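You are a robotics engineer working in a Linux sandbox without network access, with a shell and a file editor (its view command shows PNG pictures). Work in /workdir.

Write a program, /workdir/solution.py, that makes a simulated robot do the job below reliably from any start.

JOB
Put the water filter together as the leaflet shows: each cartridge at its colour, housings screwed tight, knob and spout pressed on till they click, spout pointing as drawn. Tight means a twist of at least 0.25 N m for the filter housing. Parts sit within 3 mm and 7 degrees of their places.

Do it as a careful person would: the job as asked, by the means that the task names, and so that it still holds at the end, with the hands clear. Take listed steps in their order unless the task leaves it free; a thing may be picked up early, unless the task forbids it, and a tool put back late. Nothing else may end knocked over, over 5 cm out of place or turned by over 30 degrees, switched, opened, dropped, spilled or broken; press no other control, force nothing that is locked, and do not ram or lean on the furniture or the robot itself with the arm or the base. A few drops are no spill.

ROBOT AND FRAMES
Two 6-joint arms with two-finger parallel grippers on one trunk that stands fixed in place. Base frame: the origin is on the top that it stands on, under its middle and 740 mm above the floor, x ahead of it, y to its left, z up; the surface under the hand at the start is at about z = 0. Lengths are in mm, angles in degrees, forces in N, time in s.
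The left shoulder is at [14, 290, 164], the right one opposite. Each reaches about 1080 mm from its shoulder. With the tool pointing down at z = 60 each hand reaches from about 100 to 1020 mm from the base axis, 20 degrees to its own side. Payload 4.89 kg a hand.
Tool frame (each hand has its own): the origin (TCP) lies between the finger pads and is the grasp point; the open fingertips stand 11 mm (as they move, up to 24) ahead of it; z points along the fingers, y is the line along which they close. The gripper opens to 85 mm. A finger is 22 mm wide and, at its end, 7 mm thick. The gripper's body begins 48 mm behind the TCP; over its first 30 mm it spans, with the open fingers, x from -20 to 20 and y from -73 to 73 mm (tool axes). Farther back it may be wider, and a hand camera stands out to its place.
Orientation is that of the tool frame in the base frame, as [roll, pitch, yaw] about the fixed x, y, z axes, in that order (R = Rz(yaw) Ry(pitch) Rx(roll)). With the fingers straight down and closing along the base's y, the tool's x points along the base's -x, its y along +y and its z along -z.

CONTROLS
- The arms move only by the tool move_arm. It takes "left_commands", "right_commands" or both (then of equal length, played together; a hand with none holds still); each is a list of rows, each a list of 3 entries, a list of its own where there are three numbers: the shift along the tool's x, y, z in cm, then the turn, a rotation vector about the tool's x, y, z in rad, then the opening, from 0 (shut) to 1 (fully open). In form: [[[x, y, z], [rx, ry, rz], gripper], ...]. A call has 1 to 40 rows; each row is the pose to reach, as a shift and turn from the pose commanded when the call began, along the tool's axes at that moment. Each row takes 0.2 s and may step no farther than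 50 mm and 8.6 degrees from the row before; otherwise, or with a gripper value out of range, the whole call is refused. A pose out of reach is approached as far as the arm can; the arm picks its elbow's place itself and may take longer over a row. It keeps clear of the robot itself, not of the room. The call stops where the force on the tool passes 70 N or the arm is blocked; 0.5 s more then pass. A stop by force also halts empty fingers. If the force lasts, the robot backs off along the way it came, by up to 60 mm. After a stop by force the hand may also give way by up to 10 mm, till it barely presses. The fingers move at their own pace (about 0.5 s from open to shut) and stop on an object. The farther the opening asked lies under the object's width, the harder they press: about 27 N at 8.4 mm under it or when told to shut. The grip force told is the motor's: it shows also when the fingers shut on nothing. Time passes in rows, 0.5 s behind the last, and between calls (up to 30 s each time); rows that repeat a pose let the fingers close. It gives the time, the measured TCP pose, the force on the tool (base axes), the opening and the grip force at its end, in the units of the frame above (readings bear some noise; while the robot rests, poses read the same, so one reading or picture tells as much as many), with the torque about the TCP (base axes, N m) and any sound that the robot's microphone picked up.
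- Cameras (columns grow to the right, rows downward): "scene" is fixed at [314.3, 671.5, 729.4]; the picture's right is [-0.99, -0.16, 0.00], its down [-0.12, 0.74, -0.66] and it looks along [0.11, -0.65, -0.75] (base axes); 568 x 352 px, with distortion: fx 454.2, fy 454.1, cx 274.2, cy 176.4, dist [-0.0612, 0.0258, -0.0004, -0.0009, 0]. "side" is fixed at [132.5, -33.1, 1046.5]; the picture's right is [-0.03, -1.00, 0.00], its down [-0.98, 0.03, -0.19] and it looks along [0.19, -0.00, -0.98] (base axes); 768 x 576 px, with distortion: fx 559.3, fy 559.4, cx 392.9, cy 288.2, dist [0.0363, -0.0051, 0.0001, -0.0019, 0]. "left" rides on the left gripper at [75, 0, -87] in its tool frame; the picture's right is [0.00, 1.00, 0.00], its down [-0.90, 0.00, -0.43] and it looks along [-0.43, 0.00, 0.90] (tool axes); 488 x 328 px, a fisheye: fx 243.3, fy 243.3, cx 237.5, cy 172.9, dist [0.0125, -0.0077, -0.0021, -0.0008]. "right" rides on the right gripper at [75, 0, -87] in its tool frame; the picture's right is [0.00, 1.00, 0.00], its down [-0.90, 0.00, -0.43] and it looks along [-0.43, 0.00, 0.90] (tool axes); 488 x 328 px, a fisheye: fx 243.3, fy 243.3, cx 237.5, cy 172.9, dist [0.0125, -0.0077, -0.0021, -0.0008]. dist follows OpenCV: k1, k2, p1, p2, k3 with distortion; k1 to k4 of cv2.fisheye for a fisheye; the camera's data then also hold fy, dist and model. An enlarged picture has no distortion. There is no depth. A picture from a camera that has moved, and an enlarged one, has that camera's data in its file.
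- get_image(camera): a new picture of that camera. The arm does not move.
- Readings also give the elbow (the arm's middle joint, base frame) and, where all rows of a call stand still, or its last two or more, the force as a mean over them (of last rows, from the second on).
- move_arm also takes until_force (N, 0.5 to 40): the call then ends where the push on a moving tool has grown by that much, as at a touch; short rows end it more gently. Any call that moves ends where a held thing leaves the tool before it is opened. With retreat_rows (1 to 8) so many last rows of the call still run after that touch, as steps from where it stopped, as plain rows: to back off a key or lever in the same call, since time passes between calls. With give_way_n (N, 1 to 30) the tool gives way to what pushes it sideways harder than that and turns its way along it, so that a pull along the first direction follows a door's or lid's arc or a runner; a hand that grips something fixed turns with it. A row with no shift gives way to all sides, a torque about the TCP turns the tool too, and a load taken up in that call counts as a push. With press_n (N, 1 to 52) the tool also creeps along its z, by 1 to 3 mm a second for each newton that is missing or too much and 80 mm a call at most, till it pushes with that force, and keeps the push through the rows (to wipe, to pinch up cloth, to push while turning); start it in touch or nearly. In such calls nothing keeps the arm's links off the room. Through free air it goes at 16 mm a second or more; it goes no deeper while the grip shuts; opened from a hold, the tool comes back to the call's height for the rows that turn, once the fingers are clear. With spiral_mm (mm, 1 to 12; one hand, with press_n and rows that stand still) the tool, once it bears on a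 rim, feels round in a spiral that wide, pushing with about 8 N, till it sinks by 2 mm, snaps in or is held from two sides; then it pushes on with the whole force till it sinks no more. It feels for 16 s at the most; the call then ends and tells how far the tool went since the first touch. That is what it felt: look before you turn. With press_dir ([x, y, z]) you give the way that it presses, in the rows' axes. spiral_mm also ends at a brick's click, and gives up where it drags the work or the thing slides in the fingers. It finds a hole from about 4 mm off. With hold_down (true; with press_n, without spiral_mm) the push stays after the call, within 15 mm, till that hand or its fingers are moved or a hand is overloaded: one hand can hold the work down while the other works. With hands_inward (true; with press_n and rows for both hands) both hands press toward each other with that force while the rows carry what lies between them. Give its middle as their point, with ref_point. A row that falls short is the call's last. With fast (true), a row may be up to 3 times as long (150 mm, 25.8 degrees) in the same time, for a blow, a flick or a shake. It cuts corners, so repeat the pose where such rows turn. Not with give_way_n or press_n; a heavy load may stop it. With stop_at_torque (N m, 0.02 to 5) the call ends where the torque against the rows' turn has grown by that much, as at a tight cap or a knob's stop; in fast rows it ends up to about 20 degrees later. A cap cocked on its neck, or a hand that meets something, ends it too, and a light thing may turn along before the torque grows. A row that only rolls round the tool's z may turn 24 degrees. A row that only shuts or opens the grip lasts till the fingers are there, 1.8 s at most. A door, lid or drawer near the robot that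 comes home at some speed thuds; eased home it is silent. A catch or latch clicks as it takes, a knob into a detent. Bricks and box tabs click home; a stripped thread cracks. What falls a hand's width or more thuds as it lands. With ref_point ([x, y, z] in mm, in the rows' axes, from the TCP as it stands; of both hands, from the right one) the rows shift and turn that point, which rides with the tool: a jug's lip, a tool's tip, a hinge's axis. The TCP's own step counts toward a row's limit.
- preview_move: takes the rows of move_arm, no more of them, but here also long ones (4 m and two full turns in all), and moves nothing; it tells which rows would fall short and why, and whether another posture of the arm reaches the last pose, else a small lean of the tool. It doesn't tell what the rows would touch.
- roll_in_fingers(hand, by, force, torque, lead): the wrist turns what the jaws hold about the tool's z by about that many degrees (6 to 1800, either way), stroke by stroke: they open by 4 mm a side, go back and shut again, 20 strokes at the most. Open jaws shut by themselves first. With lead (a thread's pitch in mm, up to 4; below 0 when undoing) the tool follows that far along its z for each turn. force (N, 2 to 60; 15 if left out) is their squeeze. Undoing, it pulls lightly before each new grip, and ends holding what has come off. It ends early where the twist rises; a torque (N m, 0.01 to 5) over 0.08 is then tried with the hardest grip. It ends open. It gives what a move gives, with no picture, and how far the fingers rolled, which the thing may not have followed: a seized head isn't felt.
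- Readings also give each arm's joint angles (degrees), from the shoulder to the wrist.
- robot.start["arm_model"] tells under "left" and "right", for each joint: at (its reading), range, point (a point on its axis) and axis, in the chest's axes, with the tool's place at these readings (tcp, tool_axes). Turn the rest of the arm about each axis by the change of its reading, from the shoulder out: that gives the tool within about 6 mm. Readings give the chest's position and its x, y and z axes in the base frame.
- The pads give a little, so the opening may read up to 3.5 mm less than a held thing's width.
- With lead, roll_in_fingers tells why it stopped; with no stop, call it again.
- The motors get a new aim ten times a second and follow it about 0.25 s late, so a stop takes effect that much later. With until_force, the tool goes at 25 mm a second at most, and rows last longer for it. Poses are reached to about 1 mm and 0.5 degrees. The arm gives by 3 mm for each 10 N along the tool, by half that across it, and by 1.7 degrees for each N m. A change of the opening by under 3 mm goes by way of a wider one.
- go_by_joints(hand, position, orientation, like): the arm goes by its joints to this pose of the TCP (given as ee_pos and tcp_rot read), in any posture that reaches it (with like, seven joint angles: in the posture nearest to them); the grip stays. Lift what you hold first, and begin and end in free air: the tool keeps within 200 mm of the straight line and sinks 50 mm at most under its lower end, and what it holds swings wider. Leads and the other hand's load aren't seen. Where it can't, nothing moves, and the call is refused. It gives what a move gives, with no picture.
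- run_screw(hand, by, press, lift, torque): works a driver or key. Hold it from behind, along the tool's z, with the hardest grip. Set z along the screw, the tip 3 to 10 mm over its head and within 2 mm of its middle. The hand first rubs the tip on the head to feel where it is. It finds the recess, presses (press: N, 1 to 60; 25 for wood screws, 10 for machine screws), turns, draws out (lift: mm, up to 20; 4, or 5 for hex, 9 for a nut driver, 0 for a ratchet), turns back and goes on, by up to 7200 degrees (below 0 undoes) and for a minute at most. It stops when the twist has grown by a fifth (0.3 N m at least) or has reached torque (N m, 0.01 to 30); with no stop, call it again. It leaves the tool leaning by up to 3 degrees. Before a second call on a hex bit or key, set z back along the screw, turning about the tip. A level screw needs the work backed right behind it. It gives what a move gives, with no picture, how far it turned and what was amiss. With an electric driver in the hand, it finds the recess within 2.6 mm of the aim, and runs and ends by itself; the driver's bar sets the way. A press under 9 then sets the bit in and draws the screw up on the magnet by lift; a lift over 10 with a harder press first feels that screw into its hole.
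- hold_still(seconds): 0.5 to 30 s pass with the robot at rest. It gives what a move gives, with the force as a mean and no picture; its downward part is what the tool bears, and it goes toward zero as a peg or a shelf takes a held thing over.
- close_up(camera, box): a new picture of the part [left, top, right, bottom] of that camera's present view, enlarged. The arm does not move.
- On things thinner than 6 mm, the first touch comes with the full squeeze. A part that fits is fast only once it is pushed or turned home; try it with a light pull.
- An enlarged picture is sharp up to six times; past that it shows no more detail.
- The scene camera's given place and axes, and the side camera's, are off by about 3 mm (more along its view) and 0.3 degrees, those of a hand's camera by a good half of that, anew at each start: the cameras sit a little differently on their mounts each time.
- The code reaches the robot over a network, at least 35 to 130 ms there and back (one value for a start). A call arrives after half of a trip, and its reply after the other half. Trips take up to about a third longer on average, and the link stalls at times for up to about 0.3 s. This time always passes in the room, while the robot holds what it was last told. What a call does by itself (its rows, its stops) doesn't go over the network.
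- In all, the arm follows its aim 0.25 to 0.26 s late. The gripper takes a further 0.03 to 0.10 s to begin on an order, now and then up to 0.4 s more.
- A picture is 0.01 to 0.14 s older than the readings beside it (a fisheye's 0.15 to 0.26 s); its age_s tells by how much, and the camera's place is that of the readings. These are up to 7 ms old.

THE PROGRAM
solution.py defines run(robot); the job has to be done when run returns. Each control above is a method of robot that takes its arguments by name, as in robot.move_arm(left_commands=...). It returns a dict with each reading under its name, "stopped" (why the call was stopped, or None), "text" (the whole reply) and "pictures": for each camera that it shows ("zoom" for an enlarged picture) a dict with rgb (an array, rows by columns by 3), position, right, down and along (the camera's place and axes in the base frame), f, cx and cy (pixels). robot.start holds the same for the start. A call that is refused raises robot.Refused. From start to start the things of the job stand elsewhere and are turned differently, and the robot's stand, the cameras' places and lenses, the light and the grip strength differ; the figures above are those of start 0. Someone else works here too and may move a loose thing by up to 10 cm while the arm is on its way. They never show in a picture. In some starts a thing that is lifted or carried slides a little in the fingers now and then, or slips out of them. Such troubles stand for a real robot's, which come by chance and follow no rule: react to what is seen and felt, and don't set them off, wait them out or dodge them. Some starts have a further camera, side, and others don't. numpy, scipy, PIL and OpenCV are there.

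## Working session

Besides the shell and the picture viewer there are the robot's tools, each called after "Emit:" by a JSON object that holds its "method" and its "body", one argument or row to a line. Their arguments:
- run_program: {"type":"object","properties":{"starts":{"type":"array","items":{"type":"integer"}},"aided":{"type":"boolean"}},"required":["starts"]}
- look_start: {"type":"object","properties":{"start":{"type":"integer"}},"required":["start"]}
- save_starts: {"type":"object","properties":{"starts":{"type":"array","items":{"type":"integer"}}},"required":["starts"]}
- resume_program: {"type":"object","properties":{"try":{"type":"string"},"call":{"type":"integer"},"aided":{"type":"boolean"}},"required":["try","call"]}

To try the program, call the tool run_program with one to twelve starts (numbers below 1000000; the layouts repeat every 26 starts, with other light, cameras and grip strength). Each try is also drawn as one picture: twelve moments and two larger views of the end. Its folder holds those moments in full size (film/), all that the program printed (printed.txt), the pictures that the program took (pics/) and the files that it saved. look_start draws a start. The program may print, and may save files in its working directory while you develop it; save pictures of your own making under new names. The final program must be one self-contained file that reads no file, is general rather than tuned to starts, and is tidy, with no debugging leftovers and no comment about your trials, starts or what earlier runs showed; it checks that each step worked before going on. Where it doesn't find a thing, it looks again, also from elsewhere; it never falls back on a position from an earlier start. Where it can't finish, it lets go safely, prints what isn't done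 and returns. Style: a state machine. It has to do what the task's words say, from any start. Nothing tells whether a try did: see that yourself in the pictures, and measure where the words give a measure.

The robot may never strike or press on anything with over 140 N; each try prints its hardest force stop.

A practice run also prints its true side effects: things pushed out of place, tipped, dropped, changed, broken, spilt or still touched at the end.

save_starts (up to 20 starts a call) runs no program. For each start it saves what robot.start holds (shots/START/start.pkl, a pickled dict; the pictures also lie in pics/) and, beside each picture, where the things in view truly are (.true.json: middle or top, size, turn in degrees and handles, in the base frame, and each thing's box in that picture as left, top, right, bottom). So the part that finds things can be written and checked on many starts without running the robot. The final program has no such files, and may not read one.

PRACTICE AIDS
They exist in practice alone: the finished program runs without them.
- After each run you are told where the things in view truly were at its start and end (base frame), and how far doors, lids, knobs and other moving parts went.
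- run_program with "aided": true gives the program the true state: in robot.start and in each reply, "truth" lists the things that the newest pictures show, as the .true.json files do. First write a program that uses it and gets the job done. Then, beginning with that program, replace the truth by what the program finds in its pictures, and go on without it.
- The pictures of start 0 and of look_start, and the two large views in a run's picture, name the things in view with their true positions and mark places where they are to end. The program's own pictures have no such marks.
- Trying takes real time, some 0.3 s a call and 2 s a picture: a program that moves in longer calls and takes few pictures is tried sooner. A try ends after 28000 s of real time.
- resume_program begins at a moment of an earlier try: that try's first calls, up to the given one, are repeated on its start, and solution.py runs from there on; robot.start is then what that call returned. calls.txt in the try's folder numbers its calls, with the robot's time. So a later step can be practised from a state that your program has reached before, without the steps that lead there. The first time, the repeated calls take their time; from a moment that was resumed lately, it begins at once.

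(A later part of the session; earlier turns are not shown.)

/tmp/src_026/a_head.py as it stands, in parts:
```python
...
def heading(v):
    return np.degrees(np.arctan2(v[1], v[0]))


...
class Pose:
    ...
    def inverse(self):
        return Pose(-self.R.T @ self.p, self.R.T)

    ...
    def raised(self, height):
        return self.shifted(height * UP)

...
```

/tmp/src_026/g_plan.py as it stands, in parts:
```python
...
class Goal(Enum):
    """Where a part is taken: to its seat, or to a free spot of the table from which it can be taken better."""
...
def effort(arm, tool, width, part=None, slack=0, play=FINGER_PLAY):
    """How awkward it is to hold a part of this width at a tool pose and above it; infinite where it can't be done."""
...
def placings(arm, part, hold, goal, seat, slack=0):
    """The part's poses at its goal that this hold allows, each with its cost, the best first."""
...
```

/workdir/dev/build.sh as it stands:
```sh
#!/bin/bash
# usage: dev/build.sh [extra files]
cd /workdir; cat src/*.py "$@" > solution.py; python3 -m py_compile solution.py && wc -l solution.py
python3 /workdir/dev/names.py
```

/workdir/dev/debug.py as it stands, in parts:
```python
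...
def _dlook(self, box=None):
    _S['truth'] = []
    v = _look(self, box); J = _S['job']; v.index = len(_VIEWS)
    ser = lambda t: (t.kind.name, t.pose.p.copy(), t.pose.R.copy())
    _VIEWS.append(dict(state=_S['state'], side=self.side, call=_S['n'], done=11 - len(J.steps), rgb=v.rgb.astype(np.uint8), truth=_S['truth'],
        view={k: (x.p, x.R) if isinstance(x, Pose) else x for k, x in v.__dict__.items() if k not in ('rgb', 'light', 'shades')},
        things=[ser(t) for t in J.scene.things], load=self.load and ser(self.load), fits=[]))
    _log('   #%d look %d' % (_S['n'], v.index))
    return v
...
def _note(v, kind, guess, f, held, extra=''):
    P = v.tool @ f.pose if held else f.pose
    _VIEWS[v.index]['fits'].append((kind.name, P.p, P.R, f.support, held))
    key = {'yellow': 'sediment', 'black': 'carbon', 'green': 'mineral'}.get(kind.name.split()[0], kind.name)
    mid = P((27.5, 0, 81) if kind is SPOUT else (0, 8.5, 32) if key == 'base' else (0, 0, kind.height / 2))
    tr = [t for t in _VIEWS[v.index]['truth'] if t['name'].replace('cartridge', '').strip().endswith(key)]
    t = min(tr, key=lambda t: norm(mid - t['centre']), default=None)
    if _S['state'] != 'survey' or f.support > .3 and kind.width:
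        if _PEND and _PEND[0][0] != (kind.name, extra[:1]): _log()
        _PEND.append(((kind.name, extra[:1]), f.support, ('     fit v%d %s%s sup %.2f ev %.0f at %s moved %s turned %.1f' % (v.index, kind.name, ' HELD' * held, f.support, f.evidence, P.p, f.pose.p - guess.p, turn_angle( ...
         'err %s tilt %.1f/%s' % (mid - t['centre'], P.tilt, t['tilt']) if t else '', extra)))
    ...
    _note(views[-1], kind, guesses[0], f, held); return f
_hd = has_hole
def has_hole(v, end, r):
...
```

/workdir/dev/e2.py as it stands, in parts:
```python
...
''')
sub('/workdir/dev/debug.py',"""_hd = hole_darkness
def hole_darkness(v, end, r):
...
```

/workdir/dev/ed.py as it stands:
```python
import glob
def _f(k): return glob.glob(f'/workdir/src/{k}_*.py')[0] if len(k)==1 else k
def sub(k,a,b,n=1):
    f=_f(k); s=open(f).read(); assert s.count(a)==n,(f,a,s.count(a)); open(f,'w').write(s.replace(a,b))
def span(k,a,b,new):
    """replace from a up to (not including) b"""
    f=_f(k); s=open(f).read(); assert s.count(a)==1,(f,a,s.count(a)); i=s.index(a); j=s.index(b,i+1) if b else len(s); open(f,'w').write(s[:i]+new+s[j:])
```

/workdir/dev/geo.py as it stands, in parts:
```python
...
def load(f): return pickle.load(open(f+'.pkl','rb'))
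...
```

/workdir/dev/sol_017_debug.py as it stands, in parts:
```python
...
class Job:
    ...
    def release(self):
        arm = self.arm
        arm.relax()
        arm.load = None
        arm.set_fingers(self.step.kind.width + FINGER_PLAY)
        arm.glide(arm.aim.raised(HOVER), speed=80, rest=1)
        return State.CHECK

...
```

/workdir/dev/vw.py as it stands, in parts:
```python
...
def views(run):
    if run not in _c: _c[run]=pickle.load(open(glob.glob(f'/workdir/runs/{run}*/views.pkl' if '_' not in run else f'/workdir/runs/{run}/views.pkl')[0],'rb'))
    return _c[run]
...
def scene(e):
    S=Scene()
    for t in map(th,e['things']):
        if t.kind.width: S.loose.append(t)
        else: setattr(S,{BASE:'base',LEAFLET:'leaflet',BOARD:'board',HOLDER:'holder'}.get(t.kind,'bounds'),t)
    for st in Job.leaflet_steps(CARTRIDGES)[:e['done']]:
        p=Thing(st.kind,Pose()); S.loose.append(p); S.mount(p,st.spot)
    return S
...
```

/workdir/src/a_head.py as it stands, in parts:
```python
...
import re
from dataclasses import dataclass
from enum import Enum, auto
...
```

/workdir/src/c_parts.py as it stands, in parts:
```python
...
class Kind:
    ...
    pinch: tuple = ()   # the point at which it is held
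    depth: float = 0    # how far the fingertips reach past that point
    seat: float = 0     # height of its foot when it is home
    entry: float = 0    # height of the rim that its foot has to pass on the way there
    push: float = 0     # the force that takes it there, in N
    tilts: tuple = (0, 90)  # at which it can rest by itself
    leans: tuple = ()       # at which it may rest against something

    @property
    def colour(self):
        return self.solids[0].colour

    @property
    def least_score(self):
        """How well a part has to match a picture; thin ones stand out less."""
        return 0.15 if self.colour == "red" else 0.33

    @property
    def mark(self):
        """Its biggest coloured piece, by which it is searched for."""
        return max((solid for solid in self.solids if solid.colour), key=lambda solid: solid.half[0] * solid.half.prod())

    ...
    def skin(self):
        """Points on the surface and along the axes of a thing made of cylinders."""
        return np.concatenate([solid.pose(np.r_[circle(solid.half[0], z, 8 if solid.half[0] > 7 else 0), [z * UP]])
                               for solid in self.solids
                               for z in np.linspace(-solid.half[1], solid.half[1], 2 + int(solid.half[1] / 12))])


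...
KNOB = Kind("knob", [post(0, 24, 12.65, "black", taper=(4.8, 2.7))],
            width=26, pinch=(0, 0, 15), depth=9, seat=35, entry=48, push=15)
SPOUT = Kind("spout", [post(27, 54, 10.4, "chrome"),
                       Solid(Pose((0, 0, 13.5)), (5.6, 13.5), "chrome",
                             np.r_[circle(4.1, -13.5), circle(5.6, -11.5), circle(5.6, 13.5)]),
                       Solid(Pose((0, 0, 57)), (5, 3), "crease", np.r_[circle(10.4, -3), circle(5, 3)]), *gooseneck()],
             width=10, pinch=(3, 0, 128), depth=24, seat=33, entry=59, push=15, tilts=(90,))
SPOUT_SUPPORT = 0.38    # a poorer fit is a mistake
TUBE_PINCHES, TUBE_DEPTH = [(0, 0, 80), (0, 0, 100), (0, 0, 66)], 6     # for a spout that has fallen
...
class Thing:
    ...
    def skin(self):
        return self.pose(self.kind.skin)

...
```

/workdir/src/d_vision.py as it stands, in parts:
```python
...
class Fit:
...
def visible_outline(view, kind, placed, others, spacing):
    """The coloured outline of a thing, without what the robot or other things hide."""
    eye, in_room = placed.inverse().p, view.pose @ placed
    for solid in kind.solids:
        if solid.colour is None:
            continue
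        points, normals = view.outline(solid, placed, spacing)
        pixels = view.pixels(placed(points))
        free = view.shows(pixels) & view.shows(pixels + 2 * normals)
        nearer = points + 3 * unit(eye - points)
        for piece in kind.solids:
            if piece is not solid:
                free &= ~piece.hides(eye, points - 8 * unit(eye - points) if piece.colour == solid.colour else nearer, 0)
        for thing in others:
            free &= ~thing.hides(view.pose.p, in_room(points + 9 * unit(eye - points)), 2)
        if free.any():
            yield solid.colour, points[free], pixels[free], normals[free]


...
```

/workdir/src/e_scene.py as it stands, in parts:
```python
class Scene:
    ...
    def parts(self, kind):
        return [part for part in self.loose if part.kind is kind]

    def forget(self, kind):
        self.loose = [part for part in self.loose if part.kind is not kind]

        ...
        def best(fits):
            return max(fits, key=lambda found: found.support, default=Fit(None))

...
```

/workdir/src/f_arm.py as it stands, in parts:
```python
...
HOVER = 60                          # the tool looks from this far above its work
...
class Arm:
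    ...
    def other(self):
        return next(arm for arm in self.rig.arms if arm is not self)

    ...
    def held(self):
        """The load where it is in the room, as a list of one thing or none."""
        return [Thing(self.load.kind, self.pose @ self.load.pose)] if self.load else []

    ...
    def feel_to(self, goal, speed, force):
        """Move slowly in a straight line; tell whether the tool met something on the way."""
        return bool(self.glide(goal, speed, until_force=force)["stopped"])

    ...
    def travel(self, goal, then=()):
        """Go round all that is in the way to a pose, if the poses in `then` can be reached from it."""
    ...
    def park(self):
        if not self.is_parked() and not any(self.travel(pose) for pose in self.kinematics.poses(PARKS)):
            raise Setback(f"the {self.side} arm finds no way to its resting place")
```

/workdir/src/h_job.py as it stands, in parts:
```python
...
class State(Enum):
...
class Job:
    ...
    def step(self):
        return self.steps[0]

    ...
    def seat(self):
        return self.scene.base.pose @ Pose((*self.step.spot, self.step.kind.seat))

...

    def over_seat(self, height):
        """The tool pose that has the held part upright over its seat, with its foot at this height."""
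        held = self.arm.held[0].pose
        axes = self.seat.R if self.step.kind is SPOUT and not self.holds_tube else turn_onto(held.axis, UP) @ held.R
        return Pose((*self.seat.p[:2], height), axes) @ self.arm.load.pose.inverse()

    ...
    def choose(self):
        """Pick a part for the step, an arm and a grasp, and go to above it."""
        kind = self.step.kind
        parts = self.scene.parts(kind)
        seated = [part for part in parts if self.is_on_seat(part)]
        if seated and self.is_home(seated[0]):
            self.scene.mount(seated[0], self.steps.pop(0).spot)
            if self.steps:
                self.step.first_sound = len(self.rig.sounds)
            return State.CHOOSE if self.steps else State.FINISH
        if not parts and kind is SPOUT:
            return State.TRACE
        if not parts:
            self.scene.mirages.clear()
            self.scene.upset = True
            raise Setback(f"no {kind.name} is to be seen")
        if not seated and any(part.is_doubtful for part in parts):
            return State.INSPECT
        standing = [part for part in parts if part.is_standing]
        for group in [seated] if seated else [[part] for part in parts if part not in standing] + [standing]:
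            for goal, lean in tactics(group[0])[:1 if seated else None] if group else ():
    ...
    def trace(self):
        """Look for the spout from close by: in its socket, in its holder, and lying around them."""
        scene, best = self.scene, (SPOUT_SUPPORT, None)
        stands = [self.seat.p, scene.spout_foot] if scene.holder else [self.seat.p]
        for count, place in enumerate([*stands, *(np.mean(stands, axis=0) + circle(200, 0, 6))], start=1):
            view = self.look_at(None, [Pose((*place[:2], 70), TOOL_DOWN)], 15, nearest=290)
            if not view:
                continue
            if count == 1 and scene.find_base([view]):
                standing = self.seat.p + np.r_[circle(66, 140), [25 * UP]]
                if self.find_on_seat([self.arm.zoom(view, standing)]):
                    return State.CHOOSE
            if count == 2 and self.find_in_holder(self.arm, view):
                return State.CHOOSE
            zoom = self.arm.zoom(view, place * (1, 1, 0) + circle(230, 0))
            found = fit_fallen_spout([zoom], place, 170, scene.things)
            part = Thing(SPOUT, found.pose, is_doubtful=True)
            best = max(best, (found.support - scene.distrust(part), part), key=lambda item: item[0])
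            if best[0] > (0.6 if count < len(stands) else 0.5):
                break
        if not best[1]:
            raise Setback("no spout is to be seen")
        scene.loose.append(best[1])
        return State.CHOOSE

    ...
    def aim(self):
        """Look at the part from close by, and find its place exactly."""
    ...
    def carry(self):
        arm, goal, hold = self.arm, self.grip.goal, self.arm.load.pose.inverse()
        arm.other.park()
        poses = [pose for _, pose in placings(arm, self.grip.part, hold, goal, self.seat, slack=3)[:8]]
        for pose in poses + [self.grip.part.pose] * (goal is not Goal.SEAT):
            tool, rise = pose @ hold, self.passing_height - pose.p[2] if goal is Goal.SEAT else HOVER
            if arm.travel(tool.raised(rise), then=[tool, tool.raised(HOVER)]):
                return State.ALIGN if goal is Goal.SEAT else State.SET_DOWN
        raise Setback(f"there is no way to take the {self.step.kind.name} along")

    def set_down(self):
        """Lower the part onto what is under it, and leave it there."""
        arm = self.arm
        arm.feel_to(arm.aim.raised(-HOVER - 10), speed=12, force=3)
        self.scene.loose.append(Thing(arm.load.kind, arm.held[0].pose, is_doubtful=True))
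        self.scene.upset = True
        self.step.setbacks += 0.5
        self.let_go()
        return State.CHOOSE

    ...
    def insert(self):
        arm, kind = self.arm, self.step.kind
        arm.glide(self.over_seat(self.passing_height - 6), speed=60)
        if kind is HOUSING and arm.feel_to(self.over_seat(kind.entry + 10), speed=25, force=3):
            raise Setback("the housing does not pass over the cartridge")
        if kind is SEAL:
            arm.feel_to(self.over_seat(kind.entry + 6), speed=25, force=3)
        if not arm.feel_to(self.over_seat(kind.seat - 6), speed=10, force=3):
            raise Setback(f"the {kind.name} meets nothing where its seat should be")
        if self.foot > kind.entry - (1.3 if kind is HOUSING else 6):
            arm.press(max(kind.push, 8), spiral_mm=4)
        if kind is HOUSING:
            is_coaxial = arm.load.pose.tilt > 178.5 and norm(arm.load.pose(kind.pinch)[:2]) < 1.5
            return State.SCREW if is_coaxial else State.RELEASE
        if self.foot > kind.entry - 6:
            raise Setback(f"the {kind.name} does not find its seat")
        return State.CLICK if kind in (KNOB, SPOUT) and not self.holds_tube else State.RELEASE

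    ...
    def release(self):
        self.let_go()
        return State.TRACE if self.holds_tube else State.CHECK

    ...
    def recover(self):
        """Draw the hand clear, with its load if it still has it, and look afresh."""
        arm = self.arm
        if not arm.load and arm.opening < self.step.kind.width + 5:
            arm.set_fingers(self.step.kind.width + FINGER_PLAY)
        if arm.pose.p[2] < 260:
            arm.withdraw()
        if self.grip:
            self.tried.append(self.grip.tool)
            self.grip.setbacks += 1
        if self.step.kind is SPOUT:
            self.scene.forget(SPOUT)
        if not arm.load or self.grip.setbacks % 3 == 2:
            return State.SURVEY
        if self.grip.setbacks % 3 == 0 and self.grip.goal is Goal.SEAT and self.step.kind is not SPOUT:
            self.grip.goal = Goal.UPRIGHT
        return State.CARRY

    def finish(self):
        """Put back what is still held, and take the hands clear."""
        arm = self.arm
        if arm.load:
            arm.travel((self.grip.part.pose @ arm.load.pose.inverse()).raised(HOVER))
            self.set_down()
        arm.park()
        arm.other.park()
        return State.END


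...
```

```bash
cd /workdir && grep -nE "^[A-Z!]|DROP|grasp" runs/026_start2/log.txt | awk 'f||/DROP/{f=1;print}' | cut -c1-130 | head -50; echo; tail -32 runs/026_start1/log.txt | cut -c1-220
```

```text
210:DROP spout at [ 470.7 -131.    72.8] row 3 of 7
212:!!! carry Setback dropped on purpose
213:RECOVER [10 spout sb1] t=468 real=651 #151
215:SURVEY [10 spout sb1] t=470 real=653 #153
223:CHOOSE [10 spout sb1] t=483 real=670 #163
224:TRACE [10 spout sb1] t=483 real=670 #163
229:CHOOSE [10 spout sb1] t=488 real=821 #167
230:INSPECT [10 spout sb1] t=488 real=821 #167
240:CHOOSE [10 spout sb1] t=529 real=1141 #176
241:SHOVE [10 spout sb1] t=529 real=1151 #176
246:SURVEY [10 spout sb1.5] t=574 real=1188 #181
254:CHOOSE [10 spout sb1.5] t=587 real=1214 #191
255:TRACE [10 spout sb1.5] t=587 real=1214 #191
260:CHOOSE [10 spout sb1.5] t=593 real=1237 #195
261:INSPECT [10 spout sb1.5] t=593 real=1237 #195
270:CHOOSE [10 spout sb1.5] t=606 real=1484 #203
271:SHOVE [10 spout sb1.5] t=606 real=1494 #203
276:SURVEY [10 spout sb2.0] t=650 real=1525 #208
284:CHOOSE [10 spout sb2.0] t=664 real=1547 #218
285:TRACE [10 spout sb2.0] t=664 real=1547 #218
290:CHOOSE [10 spout sb2.0] t=669 real=1677 #222
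291:INSPECT [10 spout sb2.0] t=669 real=1677 #222
300:CHOOSE [10 spout sb2.0] t=708 real=1714 #230
301:SHOVE [10 spout sb2.0] t=708 real=1727 #230
306:SURVEY [10 spout sb2.5] t=730 real=1746 #235
314:CHOOSE [10 spout sb2.5] t=744 real=1765 #245
315:TRACE [10 spout sb2.5] t=744 real=1765 #245
320:CHOOSE [10 spout sb2.5] t=749 real=1781 #249
321:INSPECT [10 spout sb2.5] t=749 real=1781 #249
331:CHOOSE [10 spout sb2.5] t=761 real=1953 #258
332:SHOVE [10 spout sb2.5] t=761 real=1965 #258
338:SURVEY [10 spout sb3.0] t=809 real=2001 #264
346:CHOOSE [10 spout sb3.0] t=823 real=2024 #274
347:TRACE [10 spout sb3.0] t=823 real=2024 #274
352:CHOOSE [10 spout sb3.0] t=828 real=2041 #278
353:INSPECT [10 spout sb3.0] t=828 real=2041 #278
363:CHOOSE [10 spout sb3.0] t=840 real=2227 #287
364:SHOVE [10 spout sb3.0] t=840 real=2238 #287
370:SURVEY [10 spout sb3.5] t=887 real=2266 #293
378:CHOOSE [10 spout sb3.5] t=901 real=2286 #303
379:TRACE [10 spout sb3.5] t=901 real=2286 #303
384:CHOOSE [10 spout sb3.5] t=906 real=2302 #307
385:INSPECT [10 spout sb3.5] t=906 real=2302 #307
395:CHOOSE [10 spout sb3.5] t=919 real=2495 #316
398:     grasp right SEAT slant 26 cost 184 [ 673.1 -206.    29.9]
399:AIM [10 spout sb3.5] t=957 real=2523 #319
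404:GRASP [10 spout sb3.5] t=957 real=2532 #322
409:CARRY [10 spout sb3.5] t=965 real=2537 #326
411:ALIGN [10 spout sb3.5] t=970 real=2546 #328
427:INSERT [10 spout sb3.5] t=986 real=2635 #339

   #312 r4  [435.1, -122.4, 165.4] [-178.7, 48.6, -45.7] F [-1.3, -0.2, -1.0] Mz 0.04 gap 10.0 
ALIGN [10 spout sb11] t=934 real=2328 #312
   #313 look 75
   #314 look 76
     fit v76 spout HELD sup 0.52 ev 63 at [ 428.7 -115.    56.8] moved [15.6 -0.4  9. ] turned 2.3 err [ -9.4   1.8 -25.4] tilt 2.2/10  (1)
   #315 r2  [437.1, -122.2, 183.2] [-179.2, 51.0, -46.2] F [0.3, -0.3, -0.4] Mz 0.0 gap 10.0 
   #316 look 77
   #317 look 78
     fit v78 spout HELD sup 0.39 ev 43 at [ 444.8 -133.7   76.7] moved [ 16.4   2.3 -23. ] turned 12.5 err [ -4.   -7.  -24.8] tilt 12.3/8  (1)
!!! align Setback the spout is not to be made out in the fingers
RECOVER [10 spout sb12] t=950 real=2444 #317
   #319 r6  [437.1, -119.1, 244.6] [-179.2, 51.0, -46.1] F [0.4, -0.4, -0.4] Mz 0.02 gap 10.0 
SURVEY [10 spout sb12] t=967 real=2456 #319
   #321 r16  [111.0, -178.4, 623.4] [-179.9, -0.1, -135.0] F [-0.5, 0.3, 0.2] Mz 0.0 gap 10.0 
   #323 l11  [385.0, 240.2, 429.8] [-179.8, -15.1, 180.0] F [-0.4, 0.9, -0.2] Mz -0.02 gap 85.3 
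   #324 look 79
   #326 l11  [112.6, 178.1, 620.4] [179.9, -0.1, 134.9] F [-0.1, -0.9, -0.1] Mz 0.01 gap 85.3 
   #328 l9  [248.8, 150.2, 402.0] [-179.8, -20.0, -179.9] F [-0.2, 0.3, 0.7] Mz 0.0 gap 85.3 
   #329 look 80
     scene base [405.  27.   0.]; leaflet [531.  76.   0.]; seal boar [251. 114.   0.]; spout hol [ 487. -312.    0.]; seal [275. 184.  17.]; seal [245. 113.  17.]; seal [220.  42.  17.]; yellow ca [456. 300.   0.]; gree
CARRY [10 spout sb12] t=979 real=2477 #329
   #331 l9  [112.8, 182.8, 622.9] [179.8, 0.2, 134.8] F [0.2, -0.9, 0.3] Mz 0.03 gap 85.3 
   #333 r17  [437.8, -122.3, 184.1] [-179.1, 50.8, -45.4] F [0.5, 0.2, -0.4] Mz -0.05 gap 10.0 
ALIGN [10 spout sb12] t=988 real=2485 #333
   #334 look 81
   #335 look 82
     fit v82 spout HELD sup 0.41 ev 36 at [ 429.1 -113.1   76.2] moved [ 0.5  0.  -1. ] turned 0.6 err [ -9.9   1.2 -24.7] tilt 0.7/8  (1)
!!! align Setback the spout is not to be made out in the fingers
FINISH [10 spout sb13] t=988 real=2530 #335
   #337 r23  [594.0, -240.3, 92.4] [172.3, -42.9, 159.9] F [0.0, 0.4, -0.4] Mz -0.03 gap 10.0 
   #338 r4  [587.7, -247.6, 87.7] [-179.8, -43.5, 149.5] F [0.5, 0.3, -0.5] Mz -0.01 gap 10.0 the right wrist leant on something, up to 28 N | stops so far: 1 | stopped in row 4 (right hand): the arm was blocked (hand on
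!!! finish Setback the right arm did not get to its goal: stopped in row 4 (right hand): the arm was blocked (hand on something outside); the commanded pose is now the measured one
```

```bash
cd /workdir && sort /tmp/a.txt /tmp/b.txt | paste - - - - | expand -t 42; python3 - <<'E'
import sys; sys.path.insert(0,'/workdir/dev')
from ed import *
sub('h','''        parts = self.scene.parts(kind)
        seated =''','''        parts = self.scene.parts(kind)
        if kind is SPOUT and all(part.is_doubtful and part.is_standing for part in parts):
            return State.TRACE
        seated =''')
sub('h','''        if not parts and kind is SPOUT:
            return State.TRACE
''','')
sub('h','''                continue
            if count == 1 and''','''                continue
            scene.forget(SPOUT)
            if count == 1 and''')
sub('h','''        if self.step.kind is SPOUT:
            self.scene.forget(SPOUT)
''','''        for part in self.scene.parts(SPOUT) if self.step.kind is SPOUT else ():
            part.is_doubtful = True
''')
sub('h','''        return State.CLICK if kind in (KNOB, SPOUT) and not self.holds_tube else State.RELEASE''','''        if self.holds_tube:
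            return State.SET_DOWN
        return State.CLICK if kind in (KNOB, SPOUT) else State.RELEASE''')
sub('h','''        return State.TRACE if self.holds_tube else State.CHECK''','''        return State.CHECK''')
sub('h','''        arm.feel_to(arm.aim.raised(-HOVER - 10), speed=12, force=3)''','''        arm.feel_to(arm.aim.raised(-arm.held[0].skin[:, 2].min() - 10), speed=12, force=3)''')
sub('h','''        if self.grip.setbacks % 3 == 0 and self.grip.goal is Goal.SEAT and self.step.kind is not SPOUT:
            self.grip.goal = Goal.UPRIGHT
''','''        if self.grip.setbacks % 3 == 0 and self.grip.goal is Goal.SEAT:
            self.grip.goal = self.table_goal
''')
sub('h','''    def over_seat(self, height):''','''    @property
    def table_goal(self):
        """How the held part is put out of the hand when it can't go to its seat."""
        return Goal.ON_SIDE if self.step.kind is SPOUT or self.grip.goal is Goal.ON_SIDE else Goal.UPRIGHT

    def over_seat(self, height):''')
sub('h','''        for pose in poses + [self.grip.part.pose] * (goal is not Goal.SEAT):
''','''        if goal is not Goal.SEAT and effort(arm, part.pose @ hold, part.kind.width, slack=3) < np.inf:
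            poses.append(part.pose)
        for pose in poses:
''')
sub('h','''        arm, goal, hold = self.arm, self.grip.goal, self.arm.load.pose.inverse()
        arm.other.park()
        poses = [pose for _, pose in placings(arm, self.grip.part, hold''','''        arm, part, goal, hold = self.arm, self.grip.part, self.grip.goal, self.arm.load.pose.inverse()
        arm.other.park()
        poses = [pose for _, pose in placings(arm, part, hold''')
sub('h','''        """Put back what is still held, and take the hands clear."""
        arm = self.arm
        if arm.load:
            arm.travel((self.grip.part.pose @ arm.load.pose.inverse()).raised(HOVER))
            self.set_down()
''','''        """Put down what is still held, and take the hands clear."""
        arm = self.arm
        if arm.load:
            self.grip.goal = self.table_goal
            with suppress(Setback):
                self.carry()
        if arm.load:
            self.set_down()
''')
sub('a','from dataclasses import','from contextlib import suppress\nfrom dataclasses import')
E
grep -n "MOST_SETBACKS" dev/x_*.py; cat dev/x_cfg.py
```

```text
i 0.16 4 51 off 89 err 78 7s              i 0.20 4 136 off 154 err 121 7s           i 0.24 10 104 off 138 err 115 7s          i 0.24 23 36 off 175 err 165 7s
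i 0.28 4 60 off 320 err 319 7s            i 0.31 4 110 off 141 err 126 7s           i 0.32 6 65 off 302 err 294 7s            i 0.33 10 130 off 308 err 386 7s
i 0.33 6 41 off 201 err 294 6s            i 0.34 10 56 off 299 err 379 6s           i 0.37 10 42 off 253 err 267 6s           i 0.39 10 90 off 255 err 271 6s
i 0.40 10 168 off 291 err 331 7s          i 0.41 10 114 off 315 err 330 7s          i 0.41 4 122 off 82 err 5 6s              i 0.42 6 51 off 437 err 456 7s
i 0.44 4 100 off 78 err 4 7s              i 0.51 15 36 off 45 err 1 7s              i 0.53 2 49 off 27 err 2 6s               i 0.55 23 78 off 85 err 3 6s
i 0.58 2 41 off 32 err 2 7s               i 0.60 21 43 off 21 err 2 7s              i 0.61 23 66 off 43 err 2 7s              i 0.61 6 83 off 31 err 2 7s
i 0.62 2 73 off 33 err 1 7s               i 0.64 7 42 off 36 err 0 8s               i 0.65 1 42 off 27 err 1 7s               i 0.65 23 88 off 28 err 2 7s
i 0.66 2 81 off 31 err 3 7s               i 0.66 23 46 off 73 err 2 7s              i 0.71 2 57 off 29 err 2 7s               i 0.74 2 65 off 30 err 2 7s
t 0.25 4 31 off 132 err 247 5s            t 0.25 4 43 off 131 err 241 5s            t 0.28 23 32 off 235 err 187 5s           t 0.28 7 32 off 266 err 364 6s
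t 0.31 21 31 off 270 err 204 4s           t 0.31 23 40 off 235 err 184 5s           t 0.31 6 37 off 224 err 109 5s            t 0.32 10 46 off 206 err 173 5s
t 0.32 6 45 off 322 err 292 5s            t 0.33 23 52 off 240 err 173 5s           t 0.34 23 58 off 254 err 248 5s           t 0.36 10 36 off 195 err 218 5s
t 0.36 21 35 off 289 err 265 3s           t 0.38 21 37 off 274 err 383 4s           t 0.38 6 35 off 290 err 220 5s            t 0.39 7 34 off 413 err 428 5s
t 0.40 6 31 off 305 err 259 5s            t 0.42 4 33 off 389 err 496 5s            t 0.42 7 36 off 298 err 428 5s            t 0.43 4 37 off 267 err 388 5s
t 0.44 4 35 off 337 err 457 5s            t 0.44 4 39 off 110 err 139 5s            t 0.49 10 48 off 173 err 304 5s           t 0.50 6 47 off 348 err 458 5s
t 0.53 6 33 off 343 err 459 5s            t 0.57 2 37 off 104 err 2 5s              t 0.60 2 45 off 98 err 9 5s               t 0.62 10 50 off 204 err 5 5s
t 0.65 15 32 off 138 err 3 5s             t 0.66 23 42 off 165 err 4 5s             t 0.67 1 38 off 42 err 2 6s               t 0.69 2 77 off 60 err 8 5s
t 0.69 7 38 off 132 err 5 5s              t 0.70 10 38 off 179 err 8 5s             t 0.70 2 53 off 53 err 5 5s               t 0.70 21 39 off 173 err 8 5s
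t 0.70 23 54 off 145 err 1 6s             t 0.71 10 52 off 238 err 7 5s             t 0.74 2 69 off 70 err 2 5s               t 0.78 2 61 off 55 err 2 5s
_SALT, _PLANS, _DROPS = 1, ['hkP'], 2
```

```bash
cd /workdir && python3 - <<'E'
import sys; sys.path.insert(0,'/workdir/dev')
from ed import *
sub('h','''            if best[0] > (0.6 if count < len(stands) else 0.5):''','''            if best[0] > SPOUT_SUPPORT + 0.16:''')
sub('c','SPOUT_SUPPORT = 0.38 ','SPOUT_SUPPORT = 0.39 ')
s=open('dev/debug.py').read()
if '_fs' not in s:
    s=s.replace("_hd = has_hole","""_fs = fit_spout
def fit_spout(views, guesses, others):
    _S['quiet'] = True; f = _fs(views, guesses, others); _S['quiet'] = False
    _note(views[-1], SPOUT, guesses[0], Fit(f.pose, support=f.support + 0), False, 'yaw %.0f' % heading(f.pose.R[:, 0])); return f
_hd = has_hole""").replace("f.support > .3 and kind.width:","kind is SPOUT or f.support > .3 and kind.width:")
    s=s.replace("    _S['truth'] = []\n    v = _look","    if not box: _S['truth'] = []\n    v = _look")
    open('dev/debug.py','w').write(s)
E
echo "_SALT, _PLANS, _DROPS, MOST_SETBACKS = 1, ['schkP'], 1, 6" > dev/x_cfg.py; dev/build.sh dev/debug.py dev/x_drop.py dev/x_cfg.py
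```

```text
2221 solution.py
unused globals []
unused methods []
unknown attrs set()
```

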